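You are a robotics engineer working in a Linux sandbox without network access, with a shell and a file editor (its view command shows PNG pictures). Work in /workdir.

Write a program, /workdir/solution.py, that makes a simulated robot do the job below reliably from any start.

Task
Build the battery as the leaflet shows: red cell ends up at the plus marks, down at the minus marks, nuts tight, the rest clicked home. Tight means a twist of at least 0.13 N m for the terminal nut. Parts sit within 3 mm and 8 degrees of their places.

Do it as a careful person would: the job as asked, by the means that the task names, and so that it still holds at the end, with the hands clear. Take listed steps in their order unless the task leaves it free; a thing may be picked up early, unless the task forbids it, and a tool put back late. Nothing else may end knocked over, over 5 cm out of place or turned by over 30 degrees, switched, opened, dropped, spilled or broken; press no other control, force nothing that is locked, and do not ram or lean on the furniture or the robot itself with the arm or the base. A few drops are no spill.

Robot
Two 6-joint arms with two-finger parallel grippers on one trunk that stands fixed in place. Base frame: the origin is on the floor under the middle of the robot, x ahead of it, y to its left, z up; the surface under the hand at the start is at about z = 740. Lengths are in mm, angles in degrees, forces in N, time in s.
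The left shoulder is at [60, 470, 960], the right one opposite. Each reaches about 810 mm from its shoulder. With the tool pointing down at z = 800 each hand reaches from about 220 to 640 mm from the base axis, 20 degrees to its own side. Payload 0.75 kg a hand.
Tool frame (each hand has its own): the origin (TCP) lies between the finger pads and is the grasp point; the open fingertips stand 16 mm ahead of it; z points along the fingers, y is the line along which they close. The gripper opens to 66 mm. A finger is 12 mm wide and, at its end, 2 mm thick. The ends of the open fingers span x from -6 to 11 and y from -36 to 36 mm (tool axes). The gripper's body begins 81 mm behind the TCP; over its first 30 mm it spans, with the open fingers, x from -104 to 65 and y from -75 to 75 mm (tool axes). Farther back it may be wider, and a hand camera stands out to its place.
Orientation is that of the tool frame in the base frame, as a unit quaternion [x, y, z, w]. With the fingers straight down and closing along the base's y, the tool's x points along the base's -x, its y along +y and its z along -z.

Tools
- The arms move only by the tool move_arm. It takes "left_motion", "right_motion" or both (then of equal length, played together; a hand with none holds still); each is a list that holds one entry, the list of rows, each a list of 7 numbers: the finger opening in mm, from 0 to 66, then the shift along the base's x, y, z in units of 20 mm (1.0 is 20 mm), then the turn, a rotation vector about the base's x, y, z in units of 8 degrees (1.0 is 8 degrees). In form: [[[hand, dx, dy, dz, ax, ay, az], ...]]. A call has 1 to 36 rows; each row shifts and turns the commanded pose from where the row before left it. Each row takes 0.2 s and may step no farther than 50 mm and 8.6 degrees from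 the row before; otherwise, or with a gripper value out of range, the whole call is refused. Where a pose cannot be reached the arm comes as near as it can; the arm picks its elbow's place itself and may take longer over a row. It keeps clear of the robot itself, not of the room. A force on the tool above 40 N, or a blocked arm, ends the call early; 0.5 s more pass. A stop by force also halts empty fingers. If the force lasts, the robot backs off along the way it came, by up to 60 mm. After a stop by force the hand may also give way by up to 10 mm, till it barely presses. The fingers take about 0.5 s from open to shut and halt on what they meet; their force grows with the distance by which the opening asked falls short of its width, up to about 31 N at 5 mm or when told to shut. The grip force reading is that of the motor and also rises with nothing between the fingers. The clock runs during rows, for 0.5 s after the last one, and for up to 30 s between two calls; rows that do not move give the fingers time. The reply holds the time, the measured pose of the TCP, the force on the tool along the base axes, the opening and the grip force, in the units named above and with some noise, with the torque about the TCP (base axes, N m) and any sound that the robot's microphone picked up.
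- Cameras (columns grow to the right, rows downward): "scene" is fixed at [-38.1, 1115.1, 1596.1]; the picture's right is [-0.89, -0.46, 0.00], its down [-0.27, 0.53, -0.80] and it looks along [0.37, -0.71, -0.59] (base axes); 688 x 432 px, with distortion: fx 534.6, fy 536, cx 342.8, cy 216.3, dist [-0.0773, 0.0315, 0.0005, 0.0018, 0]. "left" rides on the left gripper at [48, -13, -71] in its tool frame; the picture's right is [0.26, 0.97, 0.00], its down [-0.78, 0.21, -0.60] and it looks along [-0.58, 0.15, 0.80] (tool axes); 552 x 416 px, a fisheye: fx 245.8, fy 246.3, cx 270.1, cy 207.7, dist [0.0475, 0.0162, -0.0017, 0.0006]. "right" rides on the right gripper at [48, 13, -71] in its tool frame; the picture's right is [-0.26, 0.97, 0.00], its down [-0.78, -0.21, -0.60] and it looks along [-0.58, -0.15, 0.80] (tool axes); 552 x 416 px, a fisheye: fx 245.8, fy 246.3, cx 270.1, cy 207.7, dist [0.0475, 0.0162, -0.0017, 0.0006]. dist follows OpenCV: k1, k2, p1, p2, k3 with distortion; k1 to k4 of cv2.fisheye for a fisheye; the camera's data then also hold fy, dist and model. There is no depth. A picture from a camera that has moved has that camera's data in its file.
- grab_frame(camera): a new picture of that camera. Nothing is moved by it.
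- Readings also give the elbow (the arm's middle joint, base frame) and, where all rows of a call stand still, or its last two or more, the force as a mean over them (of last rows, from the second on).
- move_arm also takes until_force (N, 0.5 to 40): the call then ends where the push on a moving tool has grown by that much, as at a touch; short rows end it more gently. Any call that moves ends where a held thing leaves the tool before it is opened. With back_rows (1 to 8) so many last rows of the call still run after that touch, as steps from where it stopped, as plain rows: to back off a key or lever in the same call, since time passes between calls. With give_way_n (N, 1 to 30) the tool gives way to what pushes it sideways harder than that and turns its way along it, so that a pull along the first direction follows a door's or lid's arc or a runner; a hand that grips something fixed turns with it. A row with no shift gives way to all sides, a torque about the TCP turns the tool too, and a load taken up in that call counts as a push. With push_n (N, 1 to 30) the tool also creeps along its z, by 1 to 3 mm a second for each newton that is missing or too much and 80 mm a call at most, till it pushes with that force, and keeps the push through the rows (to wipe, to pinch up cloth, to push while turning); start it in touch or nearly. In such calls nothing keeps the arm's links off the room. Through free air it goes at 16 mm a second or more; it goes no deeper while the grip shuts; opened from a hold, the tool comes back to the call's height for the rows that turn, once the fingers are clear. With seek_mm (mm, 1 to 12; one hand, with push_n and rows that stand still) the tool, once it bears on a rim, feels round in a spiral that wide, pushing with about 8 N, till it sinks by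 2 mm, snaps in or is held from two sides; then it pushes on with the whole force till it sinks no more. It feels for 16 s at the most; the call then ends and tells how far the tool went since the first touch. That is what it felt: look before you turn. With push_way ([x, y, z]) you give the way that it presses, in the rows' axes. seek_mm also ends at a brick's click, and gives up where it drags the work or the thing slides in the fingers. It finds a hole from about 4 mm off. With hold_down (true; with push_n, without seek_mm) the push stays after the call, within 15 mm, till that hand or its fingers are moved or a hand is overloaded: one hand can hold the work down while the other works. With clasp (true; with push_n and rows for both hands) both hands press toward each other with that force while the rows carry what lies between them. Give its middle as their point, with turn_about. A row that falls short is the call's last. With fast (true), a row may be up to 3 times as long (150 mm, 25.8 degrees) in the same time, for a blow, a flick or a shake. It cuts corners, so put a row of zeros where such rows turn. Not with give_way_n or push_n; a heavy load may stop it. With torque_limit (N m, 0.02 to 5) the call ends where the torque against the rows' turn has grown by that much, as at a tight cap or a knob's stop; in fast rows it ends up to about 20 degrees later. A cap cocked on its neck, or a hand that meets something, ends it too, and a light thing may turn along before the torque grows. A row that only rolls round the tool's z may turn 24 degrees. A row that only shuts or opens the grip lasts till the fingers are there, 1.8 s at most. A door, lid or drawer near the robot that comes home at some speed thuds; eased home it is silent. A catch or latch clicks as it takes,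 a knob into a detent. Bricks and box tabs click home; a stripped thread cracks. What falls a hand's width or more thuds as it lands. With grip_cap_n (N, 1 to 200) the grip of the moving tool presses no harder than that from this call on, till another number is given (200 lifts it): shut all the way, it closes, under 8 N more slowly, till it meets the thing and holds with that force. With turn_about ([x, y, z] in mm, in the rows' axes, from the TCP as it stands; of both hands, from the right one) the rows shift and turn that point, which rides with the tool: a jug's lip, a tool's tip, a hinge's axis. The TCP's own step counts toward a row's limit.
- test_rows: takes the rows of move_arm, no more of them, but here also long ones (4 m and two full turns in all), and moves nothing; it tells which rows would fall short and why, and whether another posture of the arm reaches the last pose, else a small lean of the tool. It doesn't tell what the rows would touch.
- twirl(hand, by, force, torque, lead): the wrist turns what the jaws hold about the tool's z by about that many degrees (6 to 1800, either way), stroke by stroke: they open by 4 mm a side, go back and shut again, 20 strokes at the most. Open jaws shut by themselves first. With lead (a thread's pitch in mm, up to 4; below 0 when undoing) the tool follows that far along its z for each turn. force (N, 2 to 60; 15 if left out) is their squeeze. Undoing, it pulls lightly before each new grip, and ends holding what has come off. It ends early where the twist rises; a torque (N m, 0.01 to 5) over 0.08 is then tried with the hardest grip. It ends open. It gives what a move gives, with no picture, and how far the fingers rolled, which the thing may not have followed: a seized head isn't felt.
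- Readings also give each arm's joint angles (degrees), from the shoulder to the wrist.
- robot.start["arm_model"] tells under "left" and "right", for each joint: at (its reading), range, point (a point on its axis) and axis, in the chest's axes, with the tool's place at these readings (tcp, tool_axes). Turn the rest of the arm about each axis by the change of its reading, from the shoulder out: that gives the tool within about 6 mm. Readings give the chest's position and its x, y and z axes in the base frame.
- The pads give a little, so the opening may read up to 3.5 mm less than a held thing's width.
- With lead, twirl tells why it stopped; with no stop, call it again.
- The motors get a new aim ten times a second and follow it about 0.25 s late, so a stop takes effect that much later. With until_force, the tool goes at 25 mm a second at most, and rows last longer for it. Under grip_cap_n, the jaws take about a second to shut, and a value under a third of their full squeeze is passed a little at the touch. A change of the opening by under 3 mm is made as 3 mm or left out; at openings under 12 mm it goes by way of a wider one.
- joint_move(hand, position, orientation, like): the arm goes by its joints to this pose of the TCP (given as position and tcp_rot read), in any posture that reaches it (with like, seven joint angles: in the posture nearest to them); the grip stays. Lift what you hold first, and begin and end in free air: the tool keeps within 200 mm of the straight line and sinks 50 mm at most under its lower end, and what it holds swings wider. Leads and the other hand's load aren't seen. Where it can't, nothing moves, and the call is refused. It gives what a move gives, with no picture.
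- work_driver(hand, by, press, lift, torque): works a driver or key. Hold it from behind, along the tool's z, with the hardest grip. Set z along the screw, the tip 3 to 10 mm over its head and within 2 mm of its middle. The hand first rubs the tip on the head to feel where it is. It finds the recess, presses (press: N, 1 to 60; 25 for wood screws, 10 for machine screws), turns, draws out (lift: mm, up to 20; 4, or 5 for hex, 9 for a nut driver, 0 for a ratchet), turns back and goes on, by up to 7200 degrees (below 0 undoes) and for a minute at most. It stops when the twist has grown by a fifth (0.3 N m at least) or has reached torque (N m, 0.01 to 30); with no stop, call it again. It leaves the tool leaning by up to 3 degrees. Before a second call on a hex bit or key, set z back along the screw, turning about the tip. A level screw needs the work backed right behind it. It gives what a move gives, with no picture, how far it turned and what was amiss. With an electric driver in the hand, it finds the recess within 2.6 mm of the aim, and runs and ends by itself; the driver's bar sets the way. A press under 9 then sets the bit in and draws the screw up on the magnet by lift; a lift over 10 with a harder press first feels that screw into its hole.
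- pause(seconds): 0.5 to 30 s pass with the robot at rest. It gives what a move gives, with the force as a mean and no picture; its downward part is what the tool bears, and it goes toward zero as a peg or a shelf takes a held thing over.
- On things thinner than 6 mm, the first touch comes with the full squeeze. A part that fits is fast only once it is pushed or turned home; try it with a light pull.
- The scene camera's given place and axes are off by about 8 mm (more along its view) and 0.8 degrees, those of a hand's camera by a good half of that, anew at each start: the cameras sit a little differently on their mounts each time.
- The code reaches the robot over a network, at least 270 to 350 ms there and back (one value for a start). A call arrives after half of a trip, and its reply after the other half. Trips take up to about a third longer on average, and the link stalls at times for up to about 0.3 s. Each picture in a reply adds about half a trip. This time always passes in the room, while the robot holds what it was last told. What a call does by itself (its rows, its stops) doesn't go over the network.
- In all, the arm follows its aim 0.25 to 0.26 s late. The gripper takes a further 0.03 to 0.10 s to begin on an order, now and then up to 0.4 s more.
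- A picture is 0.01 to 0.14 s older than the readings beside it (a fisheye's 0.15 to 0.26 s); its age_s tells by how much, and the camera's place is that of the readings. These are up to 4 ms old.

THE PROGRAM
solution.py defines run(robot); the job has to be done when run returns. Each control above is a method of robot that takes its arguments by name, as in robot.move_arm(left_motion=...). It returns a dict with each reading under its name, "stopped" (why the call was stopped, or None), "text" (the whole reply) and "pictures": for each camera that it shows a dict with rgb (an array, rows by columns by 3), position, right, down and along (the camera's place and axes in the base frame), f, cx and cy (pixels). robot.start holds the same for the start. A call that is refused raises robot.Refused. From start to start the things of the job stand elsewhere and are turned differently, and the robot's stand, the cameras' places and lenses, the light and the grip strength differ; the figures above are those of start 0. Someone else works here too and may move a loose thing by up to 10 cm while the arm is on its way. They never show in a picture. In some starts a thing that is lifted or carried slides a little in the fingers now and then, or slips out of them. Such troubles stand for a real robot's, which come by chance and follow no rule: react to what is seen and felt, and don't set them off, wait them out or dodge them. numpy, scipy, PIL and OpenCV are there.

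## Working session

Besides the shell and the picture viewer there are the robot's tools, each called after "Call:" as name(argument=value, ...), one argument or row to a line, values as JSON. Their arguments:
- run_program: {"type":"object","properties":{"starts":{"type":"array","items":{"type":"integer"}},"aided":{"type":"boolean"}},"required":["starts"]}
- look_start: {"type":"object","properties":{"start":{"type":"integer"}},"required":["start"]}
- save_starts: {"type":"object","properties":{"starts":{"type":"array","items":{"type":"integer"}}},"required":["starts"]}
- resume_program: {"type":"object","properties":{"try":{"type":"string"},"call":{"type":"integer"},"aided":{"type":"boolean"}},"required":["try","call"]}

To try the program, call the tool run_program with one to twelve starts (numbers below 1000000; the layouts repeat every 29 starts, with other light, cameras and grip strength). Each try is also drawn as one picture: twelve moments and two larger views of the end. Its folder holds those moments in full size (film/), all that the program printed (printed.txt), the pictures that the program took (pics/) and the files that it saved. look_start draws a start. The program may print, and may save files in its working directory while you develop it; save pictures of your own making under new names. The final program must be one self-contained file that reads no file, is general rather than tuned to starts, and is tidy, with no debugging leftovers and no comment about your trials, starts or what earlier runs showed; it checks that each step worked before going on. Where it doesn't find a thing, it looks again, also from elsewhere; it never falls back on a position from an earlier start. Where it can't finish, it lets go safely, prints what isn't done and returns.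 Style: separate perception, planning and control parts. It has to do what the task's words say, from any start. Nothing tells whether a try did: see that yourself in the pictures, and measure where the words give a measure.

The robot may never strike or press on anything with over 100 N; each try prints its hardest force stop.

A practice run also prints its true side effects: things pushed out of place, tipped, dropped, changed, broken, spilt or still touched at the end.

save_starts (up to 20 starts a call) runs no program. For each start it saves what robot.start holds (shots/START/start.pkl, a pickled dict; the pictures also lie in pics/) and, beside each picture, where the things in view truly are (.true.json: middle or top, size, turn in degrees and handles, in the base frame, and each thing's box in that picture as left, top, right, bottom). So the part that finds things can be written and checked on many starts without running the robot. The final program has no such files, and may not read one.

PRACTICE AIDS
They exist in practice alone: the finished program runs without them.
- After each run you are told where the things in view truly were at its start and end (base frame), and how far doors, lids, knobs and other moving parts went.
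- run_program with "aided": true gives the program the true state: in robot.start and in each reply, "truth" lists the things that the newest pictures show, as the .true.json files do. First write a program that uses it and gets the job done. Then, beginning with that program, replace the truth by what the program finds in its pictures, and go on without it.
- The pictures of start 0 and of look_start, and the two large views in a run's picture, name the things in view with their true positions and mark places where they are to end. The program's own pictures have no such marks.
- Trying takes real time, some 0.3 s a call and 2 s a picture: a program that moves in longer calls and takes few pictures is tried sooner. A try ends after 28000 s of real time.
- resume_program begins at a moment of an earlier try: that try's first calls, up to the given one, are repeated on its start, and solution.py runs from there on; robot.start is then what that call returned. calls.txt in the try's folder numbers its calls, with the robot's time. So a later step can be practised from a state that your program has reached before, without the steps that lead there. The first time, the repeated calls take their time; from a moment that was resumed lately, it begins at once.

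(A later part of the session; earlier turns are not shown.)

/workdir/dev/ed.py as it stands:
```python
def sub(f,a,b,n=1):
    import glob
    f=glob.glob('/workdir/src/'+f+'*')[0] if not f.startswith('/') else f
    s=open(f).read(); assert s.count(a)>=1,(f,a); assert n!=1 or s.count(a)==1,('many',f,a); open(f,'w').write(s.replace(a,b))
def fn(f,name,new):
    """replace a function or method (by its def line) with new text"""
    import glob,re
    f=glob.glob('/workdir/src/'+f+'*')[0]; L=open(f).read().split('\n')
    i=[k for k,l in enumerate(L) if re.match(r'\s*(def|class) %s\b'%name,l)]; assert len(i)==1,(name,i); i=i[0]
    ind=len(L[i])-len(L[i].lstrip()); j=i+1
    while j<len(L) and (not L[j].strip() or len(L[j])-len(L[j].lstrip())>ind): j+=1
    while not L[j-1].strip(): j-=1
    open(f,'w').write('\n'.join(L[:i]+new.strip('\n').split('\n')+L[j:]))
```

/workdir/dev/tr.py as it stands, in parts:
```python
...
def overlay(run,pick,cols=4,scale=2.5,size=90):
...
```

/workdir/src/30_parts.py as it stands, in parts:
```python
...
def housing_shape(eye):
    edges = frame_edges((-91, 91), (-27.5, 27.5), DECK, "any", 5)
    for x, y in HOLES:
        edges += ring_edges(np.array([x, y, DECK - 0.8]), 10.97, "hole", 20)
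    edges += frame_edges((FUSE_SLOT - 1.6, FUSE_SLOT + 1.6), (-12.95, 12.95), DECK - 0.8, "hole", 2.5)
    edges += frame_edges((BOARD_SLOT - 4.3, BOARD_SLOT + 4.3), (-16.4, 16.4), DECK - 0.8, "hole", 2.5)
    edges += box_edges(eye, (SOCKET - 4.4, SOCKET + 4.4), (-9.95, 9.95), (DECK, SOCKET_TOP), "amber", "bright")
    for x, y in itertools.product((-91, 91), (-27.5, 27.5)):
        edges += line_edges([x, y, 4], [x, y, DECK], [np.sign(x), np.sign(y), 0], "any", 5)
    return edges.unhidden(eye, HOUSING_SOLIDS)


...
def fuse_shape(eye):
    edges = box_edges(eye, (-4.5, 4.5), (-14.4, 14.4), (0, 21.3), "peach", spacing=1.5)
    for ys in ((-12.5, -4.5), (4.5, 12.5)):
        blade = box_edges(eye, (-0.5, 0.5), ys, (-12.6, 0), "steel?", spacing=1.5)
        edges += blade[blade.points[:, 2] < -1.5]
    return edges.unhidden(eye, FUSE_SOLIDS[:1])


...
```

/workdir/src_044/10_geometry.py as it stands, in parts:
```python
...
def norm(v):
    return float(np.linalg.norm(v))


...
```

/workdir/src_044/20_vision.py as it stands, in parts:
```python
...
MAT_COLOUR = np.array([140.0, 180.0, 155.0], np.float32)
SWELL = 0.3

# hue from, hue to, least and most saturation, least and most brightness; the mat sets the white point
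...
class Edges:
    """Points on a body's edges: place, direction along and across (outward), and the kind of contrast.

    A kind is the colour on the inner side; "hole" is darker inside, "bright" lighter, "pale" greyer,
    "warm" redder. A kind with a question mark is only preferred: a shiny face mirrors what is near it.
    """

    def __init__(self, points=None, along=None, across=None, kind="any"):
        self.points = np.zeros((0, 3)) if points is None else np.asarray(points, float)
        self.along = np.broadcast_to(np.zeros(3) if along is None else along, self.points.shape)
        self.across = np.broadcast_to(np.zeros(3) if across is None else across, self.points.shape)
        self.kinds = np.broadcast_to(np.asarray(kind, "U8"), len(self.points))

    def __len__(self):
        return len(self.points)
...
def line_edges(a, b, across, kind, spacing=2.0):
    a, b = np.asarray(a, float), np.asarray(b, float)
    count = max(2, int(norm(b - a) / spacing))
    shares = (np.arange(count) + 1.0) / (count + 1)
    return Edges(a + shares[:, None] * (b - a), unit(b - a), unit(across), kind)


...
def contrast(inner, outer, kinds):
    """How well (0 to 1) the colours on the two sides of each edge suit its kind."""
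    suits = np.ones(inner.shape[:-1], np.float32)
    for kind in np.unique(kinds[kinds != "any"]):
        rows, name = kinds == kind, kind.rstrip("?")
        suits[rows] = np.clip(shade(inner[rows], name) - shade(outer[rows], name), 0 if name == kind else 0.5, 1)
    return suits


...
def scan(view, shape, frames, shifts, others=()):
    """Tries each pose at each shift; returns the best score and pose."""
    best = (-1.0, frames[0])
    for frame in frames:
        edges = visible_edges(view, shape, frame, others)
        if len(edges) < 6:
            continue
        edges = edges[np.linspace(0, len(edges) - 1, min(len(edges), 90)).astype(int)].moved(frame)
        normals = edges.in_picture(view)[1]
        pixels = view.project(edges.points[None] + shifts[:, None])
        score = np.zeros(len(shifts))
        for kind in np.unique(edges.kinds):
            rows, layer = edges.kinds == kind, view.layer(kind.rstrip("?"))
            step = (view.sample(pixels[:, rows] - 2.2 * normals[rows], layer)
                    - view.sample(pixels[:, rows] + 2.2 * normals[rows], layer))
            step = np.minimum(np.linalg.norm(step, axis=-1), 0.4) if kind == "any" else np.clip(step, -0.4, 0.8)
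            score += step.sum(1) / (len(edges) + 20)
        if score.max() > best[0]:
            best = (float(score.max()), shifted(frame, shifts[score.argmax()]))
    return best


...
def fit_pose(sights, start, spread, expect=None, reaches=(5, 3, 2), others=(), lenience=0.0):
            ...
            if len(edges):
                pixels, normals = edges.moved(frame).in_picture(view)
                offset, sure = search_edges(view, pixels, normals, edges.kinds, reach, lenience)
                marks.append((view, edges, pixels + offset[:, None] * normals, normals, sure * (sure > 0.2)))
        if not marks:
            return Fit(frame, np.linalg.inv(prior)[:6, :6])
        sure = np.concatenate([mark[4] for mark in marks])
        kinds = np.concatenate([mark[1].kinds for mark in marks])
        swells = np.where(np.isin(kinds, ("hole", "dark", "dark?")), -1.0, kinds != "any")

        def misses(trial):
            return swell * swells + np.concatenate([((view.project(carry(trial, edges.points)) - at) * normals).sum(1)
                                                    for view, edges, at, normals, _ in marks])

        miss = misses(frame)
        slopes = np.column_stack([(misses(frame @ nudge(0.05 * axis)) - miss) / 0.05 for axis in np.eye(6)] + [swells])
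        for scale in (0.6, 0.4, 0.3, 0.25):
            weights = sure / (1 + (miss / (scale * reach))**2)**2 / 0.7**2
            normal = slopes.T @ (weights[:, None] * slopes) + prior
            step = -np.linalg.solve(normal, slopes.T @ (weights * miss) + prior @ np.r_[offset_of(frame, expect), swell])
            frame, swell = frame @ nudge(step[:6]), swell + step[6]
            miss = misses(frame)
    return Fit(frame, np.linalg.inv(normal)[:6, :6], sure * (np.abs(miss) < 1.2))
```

Call:
resume_program(
  try="044_start82",
  call=383,
  aided=true,
)

```text
start 82: the program ran to its end; ended at 2501 s after 863 calls; force stops 0; side effects: none; picture: runs/046_start82/film.png
truly, at the start (base frame, mm): battery housing middle [380.0, 28.0, 786.0], turned 0.0 degrees; battery cell middle [285.0, 292.0, 775.0], turned -121.0 degrees; battery cell middle [332.0, 286.0, 775.0], turned -47.0 degrees; battery cell middle [369.0, 126.0, 775.0], turned 21.0 degrees; battery cell middle [452.0, 94.0, 775.0], turned 134.0 degrees; battery cell middle [545.0, 359.0, 779.0], turned -91.0 degrees; battery cell middle [615.0, 357.0, 775.0], turned 62.0 degrees; battery cell middle [543.0, 259.0, 779.0], turned -91.0 degrees; battery cell middle [509.0, 71.0, 775.0], turned 0.0 degrees; cell spacer middle [646.0, 87.0, 746.0], turned -82.0 degrees; copper contact disc middle [517.0, -36.0, 746.0], turned 111.0 degrees; copper contact disc middle [731.0, -292.0, 746.0], turned 62.0 degrees; terminal nut middle [412.0, -164.0, 747.0], turned -123.0 degrees; terminal nut middle [396.0, -286.0, 747.0], turned -74.0 degrees; battery cover middle [640.0, -226.0, 755.0], turned -89.0 degrees; balance board middle [538.0, -320.0, 762.0], turned -95.0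 degrees
truly, at the end (base frame, mm): battery housing middle [323.0, -17.0, 786.0], turned -43.0 degrees; battery cell middle [316.0, 6.0, 779.0], turned -164.0 degrees; battery cell middle [260.0, 25.0, 779.0], turned 150.0 degrees; battery cell middle [317.0, -29.0, 779.0], turned -161.0 degrees; battery cell middle [335.0, -11.0, 779.0], turned 121.0 degrees; battery cell middle [296.0, 26.0, 779.0], turned 93.0 degrees; battery cell middle [277.0, 43.0, 779.0], turned -43.0 degrees; cell spacer middle [297.0, 7.0, 810.0], turned -43.0 degrees; battery cover middle [297.0, 7.0, 827.0], turned 137.0 degrees; balance board middle [538.0, -320.0, 762.0], turned -95.0 degrees; blade fuse middle [362.0, -49.0, 788.0], turned 34.0 degrees; socket cap middle [638.0, -95.0, 748.0], turned -172.0 degrees; cell holder middle [517.0, 284.0, 749.0], turned -91.0 degrees; fittings holder middle [517.0, -250.0, 750.0], turned -95.0 degrees; spacer rest middle [640.0, 255.0, 746.0], turned -90.0 degrees
```

```bash
cd /workdir && cut -c1-165 runs/046_start82/log.txt | grep "askew\|take back\|^!!\|RESULT\|checkpoint\| grip \|snap" | head -70; echo; awk '/checkpoint.*cover/{on=1} on' runs/046_start82/log.txt | grep -v "housing" | cut -c1-165 | head -70
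```

```text
  #398 grip 19.6 21 [0.5 0.0 0.5 0.0 -0.2 0.0]
  #413 grip 19.9 21 [0.1 0.7 -1.0 -0.0 -0.1 -0.3]
  #446 askew cell s14 sup 0.82 27 [332.1 -2.8 777.9] err [-3.9 2.2 -1.1] tilt 178/180 [0.0 -1.2 1.1 1.1 -1.5 -0.0]
  #448 take back 3.4 right
  #456 grip 19.9 21 [-0.8 -0.1 -1.0 -0.1 -0.2 0.3]
!! #458 Trouble the minus cell did not go home | complete:235
== checkpoint 489 minus cell t=919 real 182
  #503 grip 54.2 55 [-1.4 1.6 -1.2 -5.4 -0.2 -0.1]
  #522 grip 54.2 55 [-1.2 -1.2 -1.2 0.1 -0.0 -0.1]
  #549 askew spacer s39 sup 1.00 77 [292.8 11.0 811.4] err [-4.2 1.0 1.4] tilt 0/0 yaw 0.3 [0.0 -0.3 0.9 0.2 0.4 0.0]
  #551 take back 0.2 left
  #556 grip 54.2 55 [1.5 0.0 2.1 -0.2 0.3 -0.0]
!! #558 Trouble the spacer did not go home | complete:235
== checkpoint 576 spacer t=1085 real 338
  #590 grip 15.4 15 [2.2 0.1 0.5 -0.2 0.3 -0.1]
  #611 askew disc s55 sup 0.98 55 [272.3 28.9 820.1] err [-3.7 1.9 1.1] tilt 0/0 [-0.3 1.1 0.6 -0.1 -0.4 0.0]
  #613 take back 0.0 left
  #620 grip 15.0 15 [0.5 0.4 -1.1 -0.1 -0.0 -0.2]
!! #622 Trouble the disc did not go home | complete:235
== checkpoint 638 disc t=1193 real 419
  #651 grip 15.4 15 [0.0 -0.6 1.6 0.4 -0.0 -0.1]
== checkpoint 700 disc t=1290 real 499
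  #710 grip 19.6 19 [-0.3 -0.6 1.2 -0.0 -0.0 -0.4]
== checkpoint 845 nut t=1638 real 843
  #856 grip 19.2 19 [-1.8 -0.9 -0.2 -0.0 -0.2 -0.2]
== checkpoint 961 nut t=1940 real 1198
  #974 grip 56.3 55 [0.3 -1.5 -1.0 -10.2 0.0 0.3]
  #1005 askew cover s132 sup 1.00 111 [295.5 11.9 831.3] err [-4.5 0.9 0.3] tilt 5/5 yaw 0.1 [-1.0 2.2 4.3 -4.8 -0.1 0.6]
  #1007 take back 0.2 left
  #1013 grip 54.6 55 [1.4 -0.0 3.9 -0.3 0.3 -0.2]
!! #1015 Trouble the cover did not go home | complete:235
   #1035 move_arm 2080.8 ['heard: snap']
== checkpoint 1039 cover t=2086 real 1328
  #1052 grip 28.0 29 [-0.4 -1.4 -1.6 0.1 -0.0 0.0]
  #1082 askew fuse s154 sup 0.98 58 [348.6 -39.1 796.6]  [-0.3 0.6 8.3 -0.7 0.3 0.7]
  #1084 take back 2.5 right
  #1091 grip 28.0 29 [1.0 0.2 -0.8 -0.1 -0.0 0.1]
!! #1093 Trouble the fuse did not go home | complete:235
!! #1101 Trouble the fuse has swung in the fingers | complete:227 fit:241 insert:132 aim:77 measure:71
!! #1108 Trouble the fuse has swung in the fingers | complete:227 fit:241 insert:132 aim:77 measure:71
  #1147 askew fuse s174 sup 0.94 31 [357.7 -47.8 779.8]  [11.4 4.0 -8.5 -0.9 8.3 1.7]
  #1149 askew fuse s175 sup 0.59 23 [355.0 -54.5 787.5]  [15.3 -1.8 -0.7 11.3 -9.2 -0.0]
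  #1151 askew fuse s176 sup 0.72 50 [359.7 -45.1 797.3]  [10.0 6.4 9.5 -16.2 22.5 -7.0]
!! #1151 Trouble the fuse did not go home | complete:235
!! #1182 Trouble no fuse was found | complete:227 fit:239 bring:206 fetch:200
!! #1214 Trouble no fuse was found | complete:227 fit:239 bring:206 fetch:200
!! #1245 Trouble no fuse was found | complete:227 fit:239 bring:206 fetch:200
!! giving up a step failed again and again
RESULT 14 clicks 1 cpu 68

== checkpoint 1039 cover t=2086 real 1328
  #1043 look fuse s142 sup 0.94 101 [323.7 -295.8 745.2]  
  #1045 again fuse s143 sup 0.95 101 [321.2 -295.1 745.3]  
  #1045 pick 6.5 right 43 [-0.7 0.1 -0.7]
  #1048 hover fuse s144 sup 0.94 77 [322.5 -296.1 745.2]  
  #1052 grip 28.0 29 [-0.4 -1.4 -1.6 0.1 -0.0 0.0]
  #1054 held fuse s145 sup 0.98 49 [321.7 -294.5 860.5]  [-0.9 0.1 -0.6 0.0 0.1 0.6]
  #1056 held fuse s146 sup 1.00 41 [346.5 -39.8 878.7]  [-0.2 -0.1 1.5 -0.2 -1.8 -0.0]
  #1058 held fuse s147 sup 0.80 32 [346.4 -39.5 811.4]  [-0.2 -0.0 0.3 0.0 -0.1 -0.2]
  #1058 place [-1.8 -1.4 20.4]
  #1062 held fuse s148 sup 0.88 36 [349.9 -39.9 806.8]  [0.2 -0.1 -0.1 -0.1 -0.3 0.2]
  #1062 place [1.1 1.1 16.4]
  #1064 held fuse s149 sup 0.93 38 [348.7 -39.6 807.5]  [-0.1 0.0 -0.1 -0.2 0.3 -0.0]
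  #1064 place [-0.3 0.4 17.1]
  #1065 lower 10.1 [-1.2 1.0 14.3] F [-4.5 -3.9 2.1]
  #1066 lower 11.3 [-0.7 1.0 10.5] F [1.1 1.4 2.5]
  #1067 lower 3.5 [-0.8 1.2 9.1] F [-7.0 -5.6 6.2]
  #1068 lower 6.1 [-0.5 1.0 6.8] F [-0.5 -0.3 5.9]
  #1069 lower -0.2 [-0.6 1.2 6.7] F [-7.1 -6.7 6.4]
  #1070 lower 3.7 [-0.5 1.2 6.6] F [0.1 -1.8 6.7]
  #1071 lower 3.6 [-0.6 1.5 5.7] F [1.0 -0.6 9.9]
  #1072 held fuse s150 sup 0.93 38 [349.2 -38.7 796.1]  [-0.0 -0.0 0.0 -0.0 0.1 0.0]
  #1072 place [-0.7 0.9 5.7]
  #1076 seated fuse s151 sup 0.91 50 [348.3 -38.6 796.5]  [-0.6 0.4 6.4 -0.9 -0.1 0.4]
  #1078 seated fuse s152 sup 0.91 52 [347.6 -39.3 795.4]  [-0.2 0.2 6.2 -0.3 -0.4 0.2]
  #1080 seated fuse s153 sup 0.99 67 [349.6 -39.7 797.6]  [0.1 0.5 7.3 -0.4 0.1 0.4]
  #1082 askew fuse s154 sup 0.98 58 [348.6 -39.1 796.6]  [-0.3 0.6 8.3 -0.7 0.3 0.7]
  #1084 again fuse s155 sup 0.93 56 [347.4 -39.7 793.9]  [-0.8 -0.7 5.6 -1.1 0.1 0.6]
  #1084 take back 2.5 right
  #1086 hover fuse s156 sup 0.76 41 [347.6 -38.8 794.9]  
  #1091 grip 28.0 29 [1.0 0.2 -0.8 -0.1 -0.0 0.1]
  #1093 held fuse s157 sup 1.00 38 [347.5 -39.4 873.1]  [0.6 0.0 -0.3 0.2 -1.2 -0.5]
Once more: the fuse did not go home.
!! #1093 Trouble the fuse did not go home | complete:235
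  #1095 held fuse s158 sup 1.00 38 [348.2 -38.8 871.0]  [0.1 0.0 -0.2 0.1 -0.1 -0.1]
  #1097 held fuse s159 sup 1.00 38 [348.8 20.5 876.3]  [-0.1 0.0 -0.0 0.0 0.2 -0.1]
  #1099 held fuse s160 sup 0.76 29 [345.7 -41.5 809.0]  [0.5 -0.0 -3.1 0.0 1.4 -0.1]
  #1099 place [-1.1 -0.0 19.1]
  #1101 held fuse s161 sup 0.78 31 [350.9 -45.7 805.4]  [6.6 0.1 -0.5 0.4 -19.0 0.1]
  #1101 place [11.4 0.6 16.2]
Once more: the fuse has swung in the fingers.
!! #1101 Trouble the fuse has swung in the fingers | complete:227 fit:241 insert:132 aim:77 measure:71
  #1104 held fuse s162 sup 1.00 39 [348.0 -40.4 870.9]  [-6.4 -0.2 1.2 -0.6 19.0 0.1]
  #1106 held fuse s163 sup 1.00 40 [347.7 19.8 878.0]  [-0.1 -0.0 0.1 0.0 0.3 -0.1]
  #1108 held fuse s164 sup 0.97 38 [350.7 -43.6 812.9]  [6.1 0.1 -0.3 0.2 -15.8 0.1]
  #1108 place [8.8 2.4 23.8]
Once more: the fuse has swung in the fingers.
!! #1108 Trouble the fuse has swung in the fingers | complete:227 fit:241 insert:132 aim:77 measure:71
  #1111 held fuse s165 sup 1.00 40 [348.5 -38.2 872.9]  [-5.5 -0.2 3.1 -0.5 15.0 0.0]
  #1113 held fuse s166 sup 1.00 39 [348.7 19.1 879.5]  [-0.1 -0.0 0.1 0.0 0.4 -0.1]
  #1115 held fuse s167 sup 0.77 30 [346.3 -44.7 808.7]  [3.1 0.0 0.4 0.1 -8.8 0.1]
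  #1115 place [4.4 -1.8 19.0]
  #1119 held fuse s168 sup 0.95 37 [346.0 -43.5 805.9]  [0.6 0.0 -0.1 0.0 -1.4 -0.1]
  #1119 place [1.0 -1.2 15.9]
  #1121 held fuse s169 sup 0.95 36 [346.0 -41.8 805.7]  [0.1 0.0 -0.8 0.0 0.2 -0.1]
  #1121 place [-0.6 -0.7 14.7]
  #1125 lower 11.5 [1.3 3.7 15.6] F [-0.1 1.6 2.5]
  #1126 lower 8.6 [1.4 2.2 12.5] F [-0.3 0.0 2.8]
  #1127 lower 5.5 [1.3 2.0 9.2] F [-1.3 -0.7 2.2]
  #1128 lower 2.2 [0.9 2.0 6.1] F [-0.3 -1.1 2.9]
  #1129 lower -0.9 [0.9 2.1 6.0] F [-1.2 -2.9 6.7]
  #1130 lower 3.0 [0.8 2.1 6.1] F [-1.7 -3.1 5.2]
  #1131 lower 3.1 [0.8 2.1 6.0] F [-3.3 -4.6 8.6]
  #1132 held fuse s170 sup 0.71 27 [348.6 -40.6 797.4]  [-0.2 -0.0 0.4 -0.0 -0.1 0.0]
  #1132 place [0.5 2.9 7.4]
  #1133 push 9 [0.4 3.2 7.4] [-0.2 -1.3 10.2]
  #1134 push 15 [0.4 3.4 7.4] [-1.0 -2.3 14.0]
  #1135 push 20 [0.5 3.4 7.3] [1.2 0.0 18.6]
  #1136 push 25 [0.6 3.8 7.3] [-3.5 -5.2 23.4]
  #1137 push 30 [0.7 4.0 7.1] [1.1 -1.1 28.7]
```

```bash
cd /workdir/dev; python -c "
import tr
tr.overlay('046_start82',[147,149,159,160,161,164,167,168,169,170,174,176],cols=4,scale=3.2,size=75)
" && echo ok
```

```text
ok
```

View /workdir/tmp/a.png

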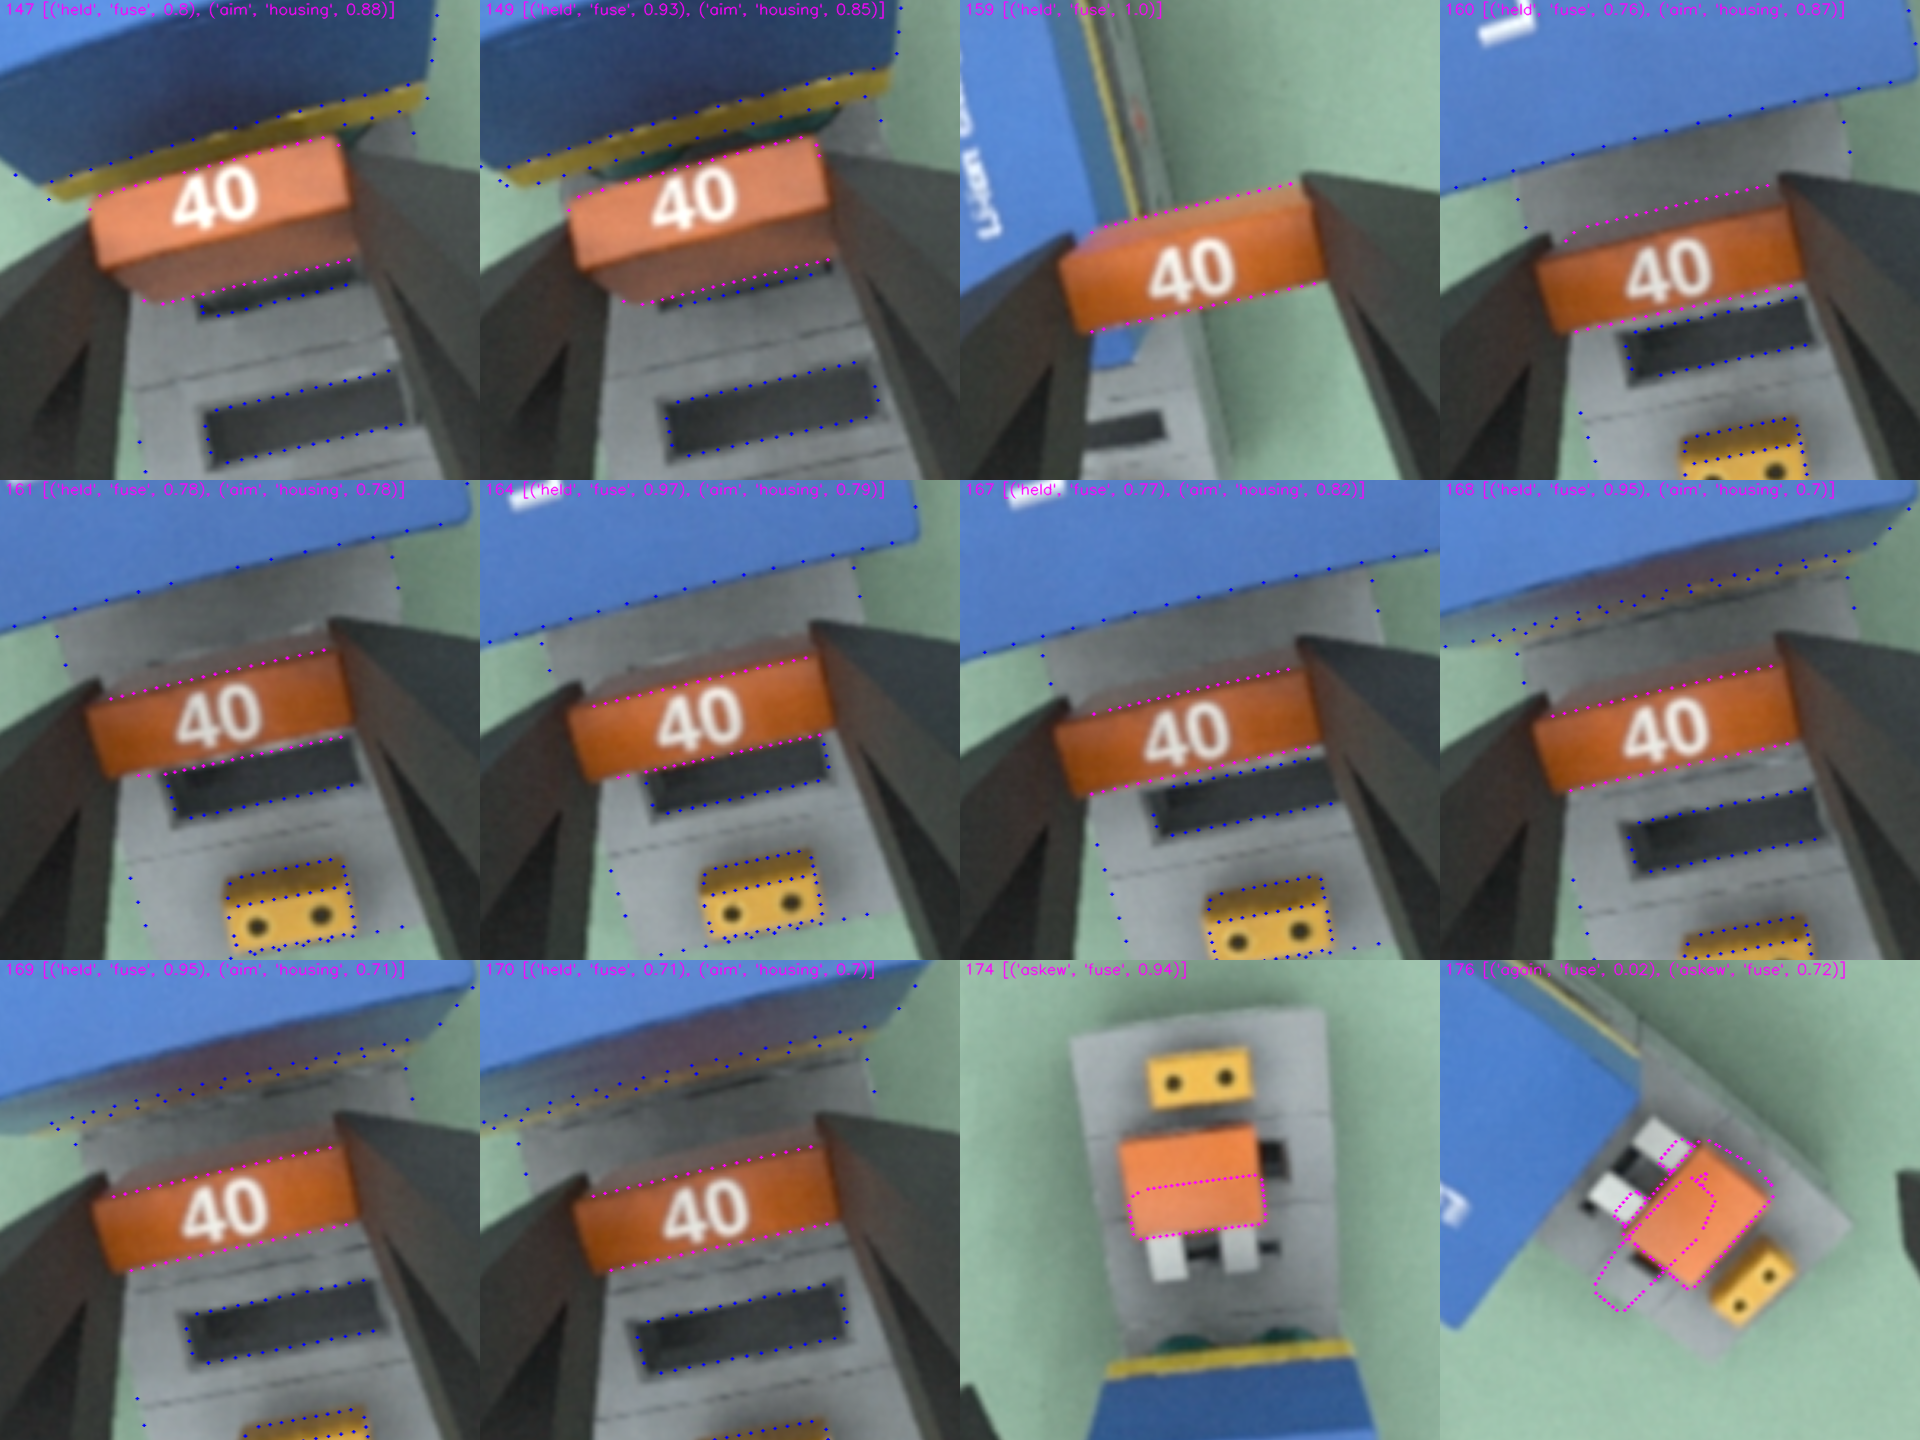

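```bash
cd /workdir/dev; cat held.py; cat > /tmp/e2.py <<'EOF'
from ed import *
fn('20_vis','box_edges','''
def box_edges(eye, xs, ys, zs, kind, crease=None, spacing=2.0, glossy=False):
    """The outline of a box as seen from eye; with crease, also the edges between two visible faces.

    A glossy face that is seen at a grazing angle mirrors what lies behind it: its outline may not show,
    but its crease does.
    """
    limits = np.array([xs, ys, zs], float)
    faces = {(axis, end): (eye[axis] - limits[axis, end]) * (2 * end - 1) / norm(eye - limits.mean(1))
             for axis in range(3) for end in (0, 1)}
    edges = Edges()
    for first, second in itertools.combinations(faces, 2):
        least, most = sorted((faces[first], faces[second]))
        if first[0] == second[0] or most <= 0:
            continue
        ends, across = limits.T.copy(), np.zeros(3)
        for axis, end in (first, second):
            ends[:, axis], across[axis] = limits[axis, end], 2 * end - 1
        if least <= 0:
            edges += line_edges(*ends, across, "any?" if glossy and most < GRAZING else kind, spacing)
        elif glossy and least < GRAZING < most or crease and least > 0.15:
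            across[second[0]] = 0
            edges += line_edges(*ends, across, crease or "any", spacing)
    return edges
''')
sub('20_vis','SWELL = 0.3\n','SWELL, GRAZING = 0.3, 0.3\n')
sub('20_vis','''    "warm" redder. A kind with a question mark is only preferred: a shiny face mirrors what is near it.
''','''    "warm" redder. A kind with a question mark is only preferred: a shiny face mirrors what is near it.
    An edge of the kind "any?" need not show at all.
''')
sub('20_vis','for kind in np.unique(kinds[kinds != "any"]):','for kind in set(kinds) - {"any", "any?"}:')
sub('20_vis','''            rows, layer = edges.kinds == kind, view.layer(kind.rstrip("?"))
''','''            rows, name = edges.kinds == kind, kind.rstrip("?")
            layer = view.layer(name)
''')
sub('20_vis','0.4) if kind == "any" else np.clip','0.4) if name == "any" else np.clip')
sub('20_vis','-1.0, kinds != "any")','-1.0, ~np.isin(kinds, ("any", "any?")))')
sub('20_vis','''    return Fit(frame, np.linalg.inv(normal)[:6, :6], sure * (np.abs(miss) < 1.2))''','''    sure = sure * (np.abs(miss) < 1.2)
    counted = (sure > 0) | (kinds != "any?")
    return Fit(frame, np.linalg.inv(normal)[:6, :6], sure[counted] if counted.any() else sure)''')
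sub('30_parts','(0, 21.3), "peach", spacing=1.5)','(0, 21.3), "peach", spacing=1.5, glossy=True)')
EOF
cp -r ../src /tmp/src_before; PYTHONPATH=. python /tmp/e2.py && python -c "import tr"
```

```text
"""replay in-hand fits with true and disturbed priors"""
from tr import *
import sys,glob
def all_shots(pats):
    for p in pats:
        for d in sorted(glob.glob(f'/workdir/runs/{p}*/shots.pkl')):
            r=d.split('/')[-2]; S=pickle.load(open(d,'rb'))
            for i,s in enumerate(S): yield r,i,s
def view_of(s):
    p=dict(s['pic']); p['rgb']=cv2.imdecode(p['rgb'],1) if p['rgb'].ndim<3 else p['rgb']
    return View(p,s['tool']@s['mount'],s['mat'] if s['mat'] is not None else MAT_COLOUR,placed(finger_solids(s['width']),s['tool']),s['side'],s['motors'])
def truth_of(s,kind,F):
    T=[t for t in s['truth'] or [] if NAMES[kind.name] in t['name']]
    m=carry(F,kind.middle); return min(T,key=lambda t:norm(m-t['centre']),default=None)
def differ(kind,A,B):
    d=norm(carry(A,kind.corners[[0,-1]].mean(0))-carry(B,kind.corners[[0,-1]].mean(0)))
    ends=np.array([[0,0,kind.corners[:,2].min()],[0,0,kind.corners[:,2].max()]]) if kind.is_round else kind.corners
    return np.linalg.norm(carry(A,ends)-carry(B,ends),axis=1).max()
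def show(v,kind,Fs,t,size=85,scale=1.85):
    c=np.clip(v.project(carry(Fs[0],kind.middle)),size,v.size-size)
    return label(draw(v,[(v.project(carry(F,visible_edges(v,kind.shape,F).points)),col) for F,col in zip(Fs[:2],[(0,0,255),(255,0,255)])],scale,(c[0]-size,c[1]-size,c[0]+size,c[1]+size)),t)
if __name__=='__main__':
    ims=[]
    rng=np.random.default_rng(0); R=collections.defaultdict(list); only=sys.argv[2].split(',') if len(sys.argv)>2 else None
    for r,i,s in all_shots(sys.argv[1].split(',')):
        f=[f for f in s.get('fits',[]) if f[0]=='held']
        if (r=='034_start25' and 130<i<151) or (r=='034_start17' and 116<i<120) or (r=='034_start26' and 154<i<163): continue
        if not f or (only and f[0][1] not in only): continue
        kind=KINDS[f[0][1]]; v=view_of(s); tool=s['tool']; load=Load(kind,s['load'][1],0)
        fit=fit_in_hand(v,tool,load); F=tool@fit.pose; t=truth_of(s,kind,F)
        te=abs(angle_between(F[:3,2],EZ)-t['tilt']) if t else 0
        key=kind.name+('-' if kind is CELL and load.pose[2,2]>0 else '')
        res=[]
        for k in range(2):
            d=rng.uniform(-1,1,3)*[6,6,15]
            p=shifted(turned_about(fit.pose,turn(EY*d[2]*(0.3 if kind.is_long else 1)),TIP),[d[0],0,d[1]])
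            g=fit_in_hand(v,tool,Load(kind,p,0)); res.append((differ(kind,g.pose,fit.pose),g.support))
            if res[-1][0]>2.5 and g.support>.65 and len(ims)<16: ims.append(show(v,kind,[F,tool@g.pose,tool@p],'%s %d %.2f %.2f d%.1f'%(r[9:],i,fit.merit,g.merit,res[-1][0])))
        R[key].append((fit.support,te,res,r[:3]+':'+r[9:]+'/%d'%i,differ(kind,fit.pose,load.pose)))
    for k,L in sorted(R.items()):
        sup=np.array([x[0] for x in L]); res=np.array([y for x in L for y in x[2]])
        print('%-8s n=%3d sup min %.2f p10 %.2f med %.2f | tilt err>3: %s | disturbed: ok %.2f, wrong-with-sup>.7 %.2f, med %.1f'%(k,len(L),sup.min(),np.percentile(sup,10),np.median(sup),
            sum(x[1]>3 for x in L),(res[:,0]<1.5).mean(),((res[:,0]>=2.5)&(res[:,1]>.7)).mean(),np.median(res[:,0])))
        print('    weak',' '.join('%s=%.2f'%(x[3],x[0]) for x in sorted(L)[:5] if x[0]<.7),'| tilt',' '.join('%s=%.0f'%(x[3],x[1]) for x in L if x[1]>3)[:300])
    if ims: sheet(ims,4)
```

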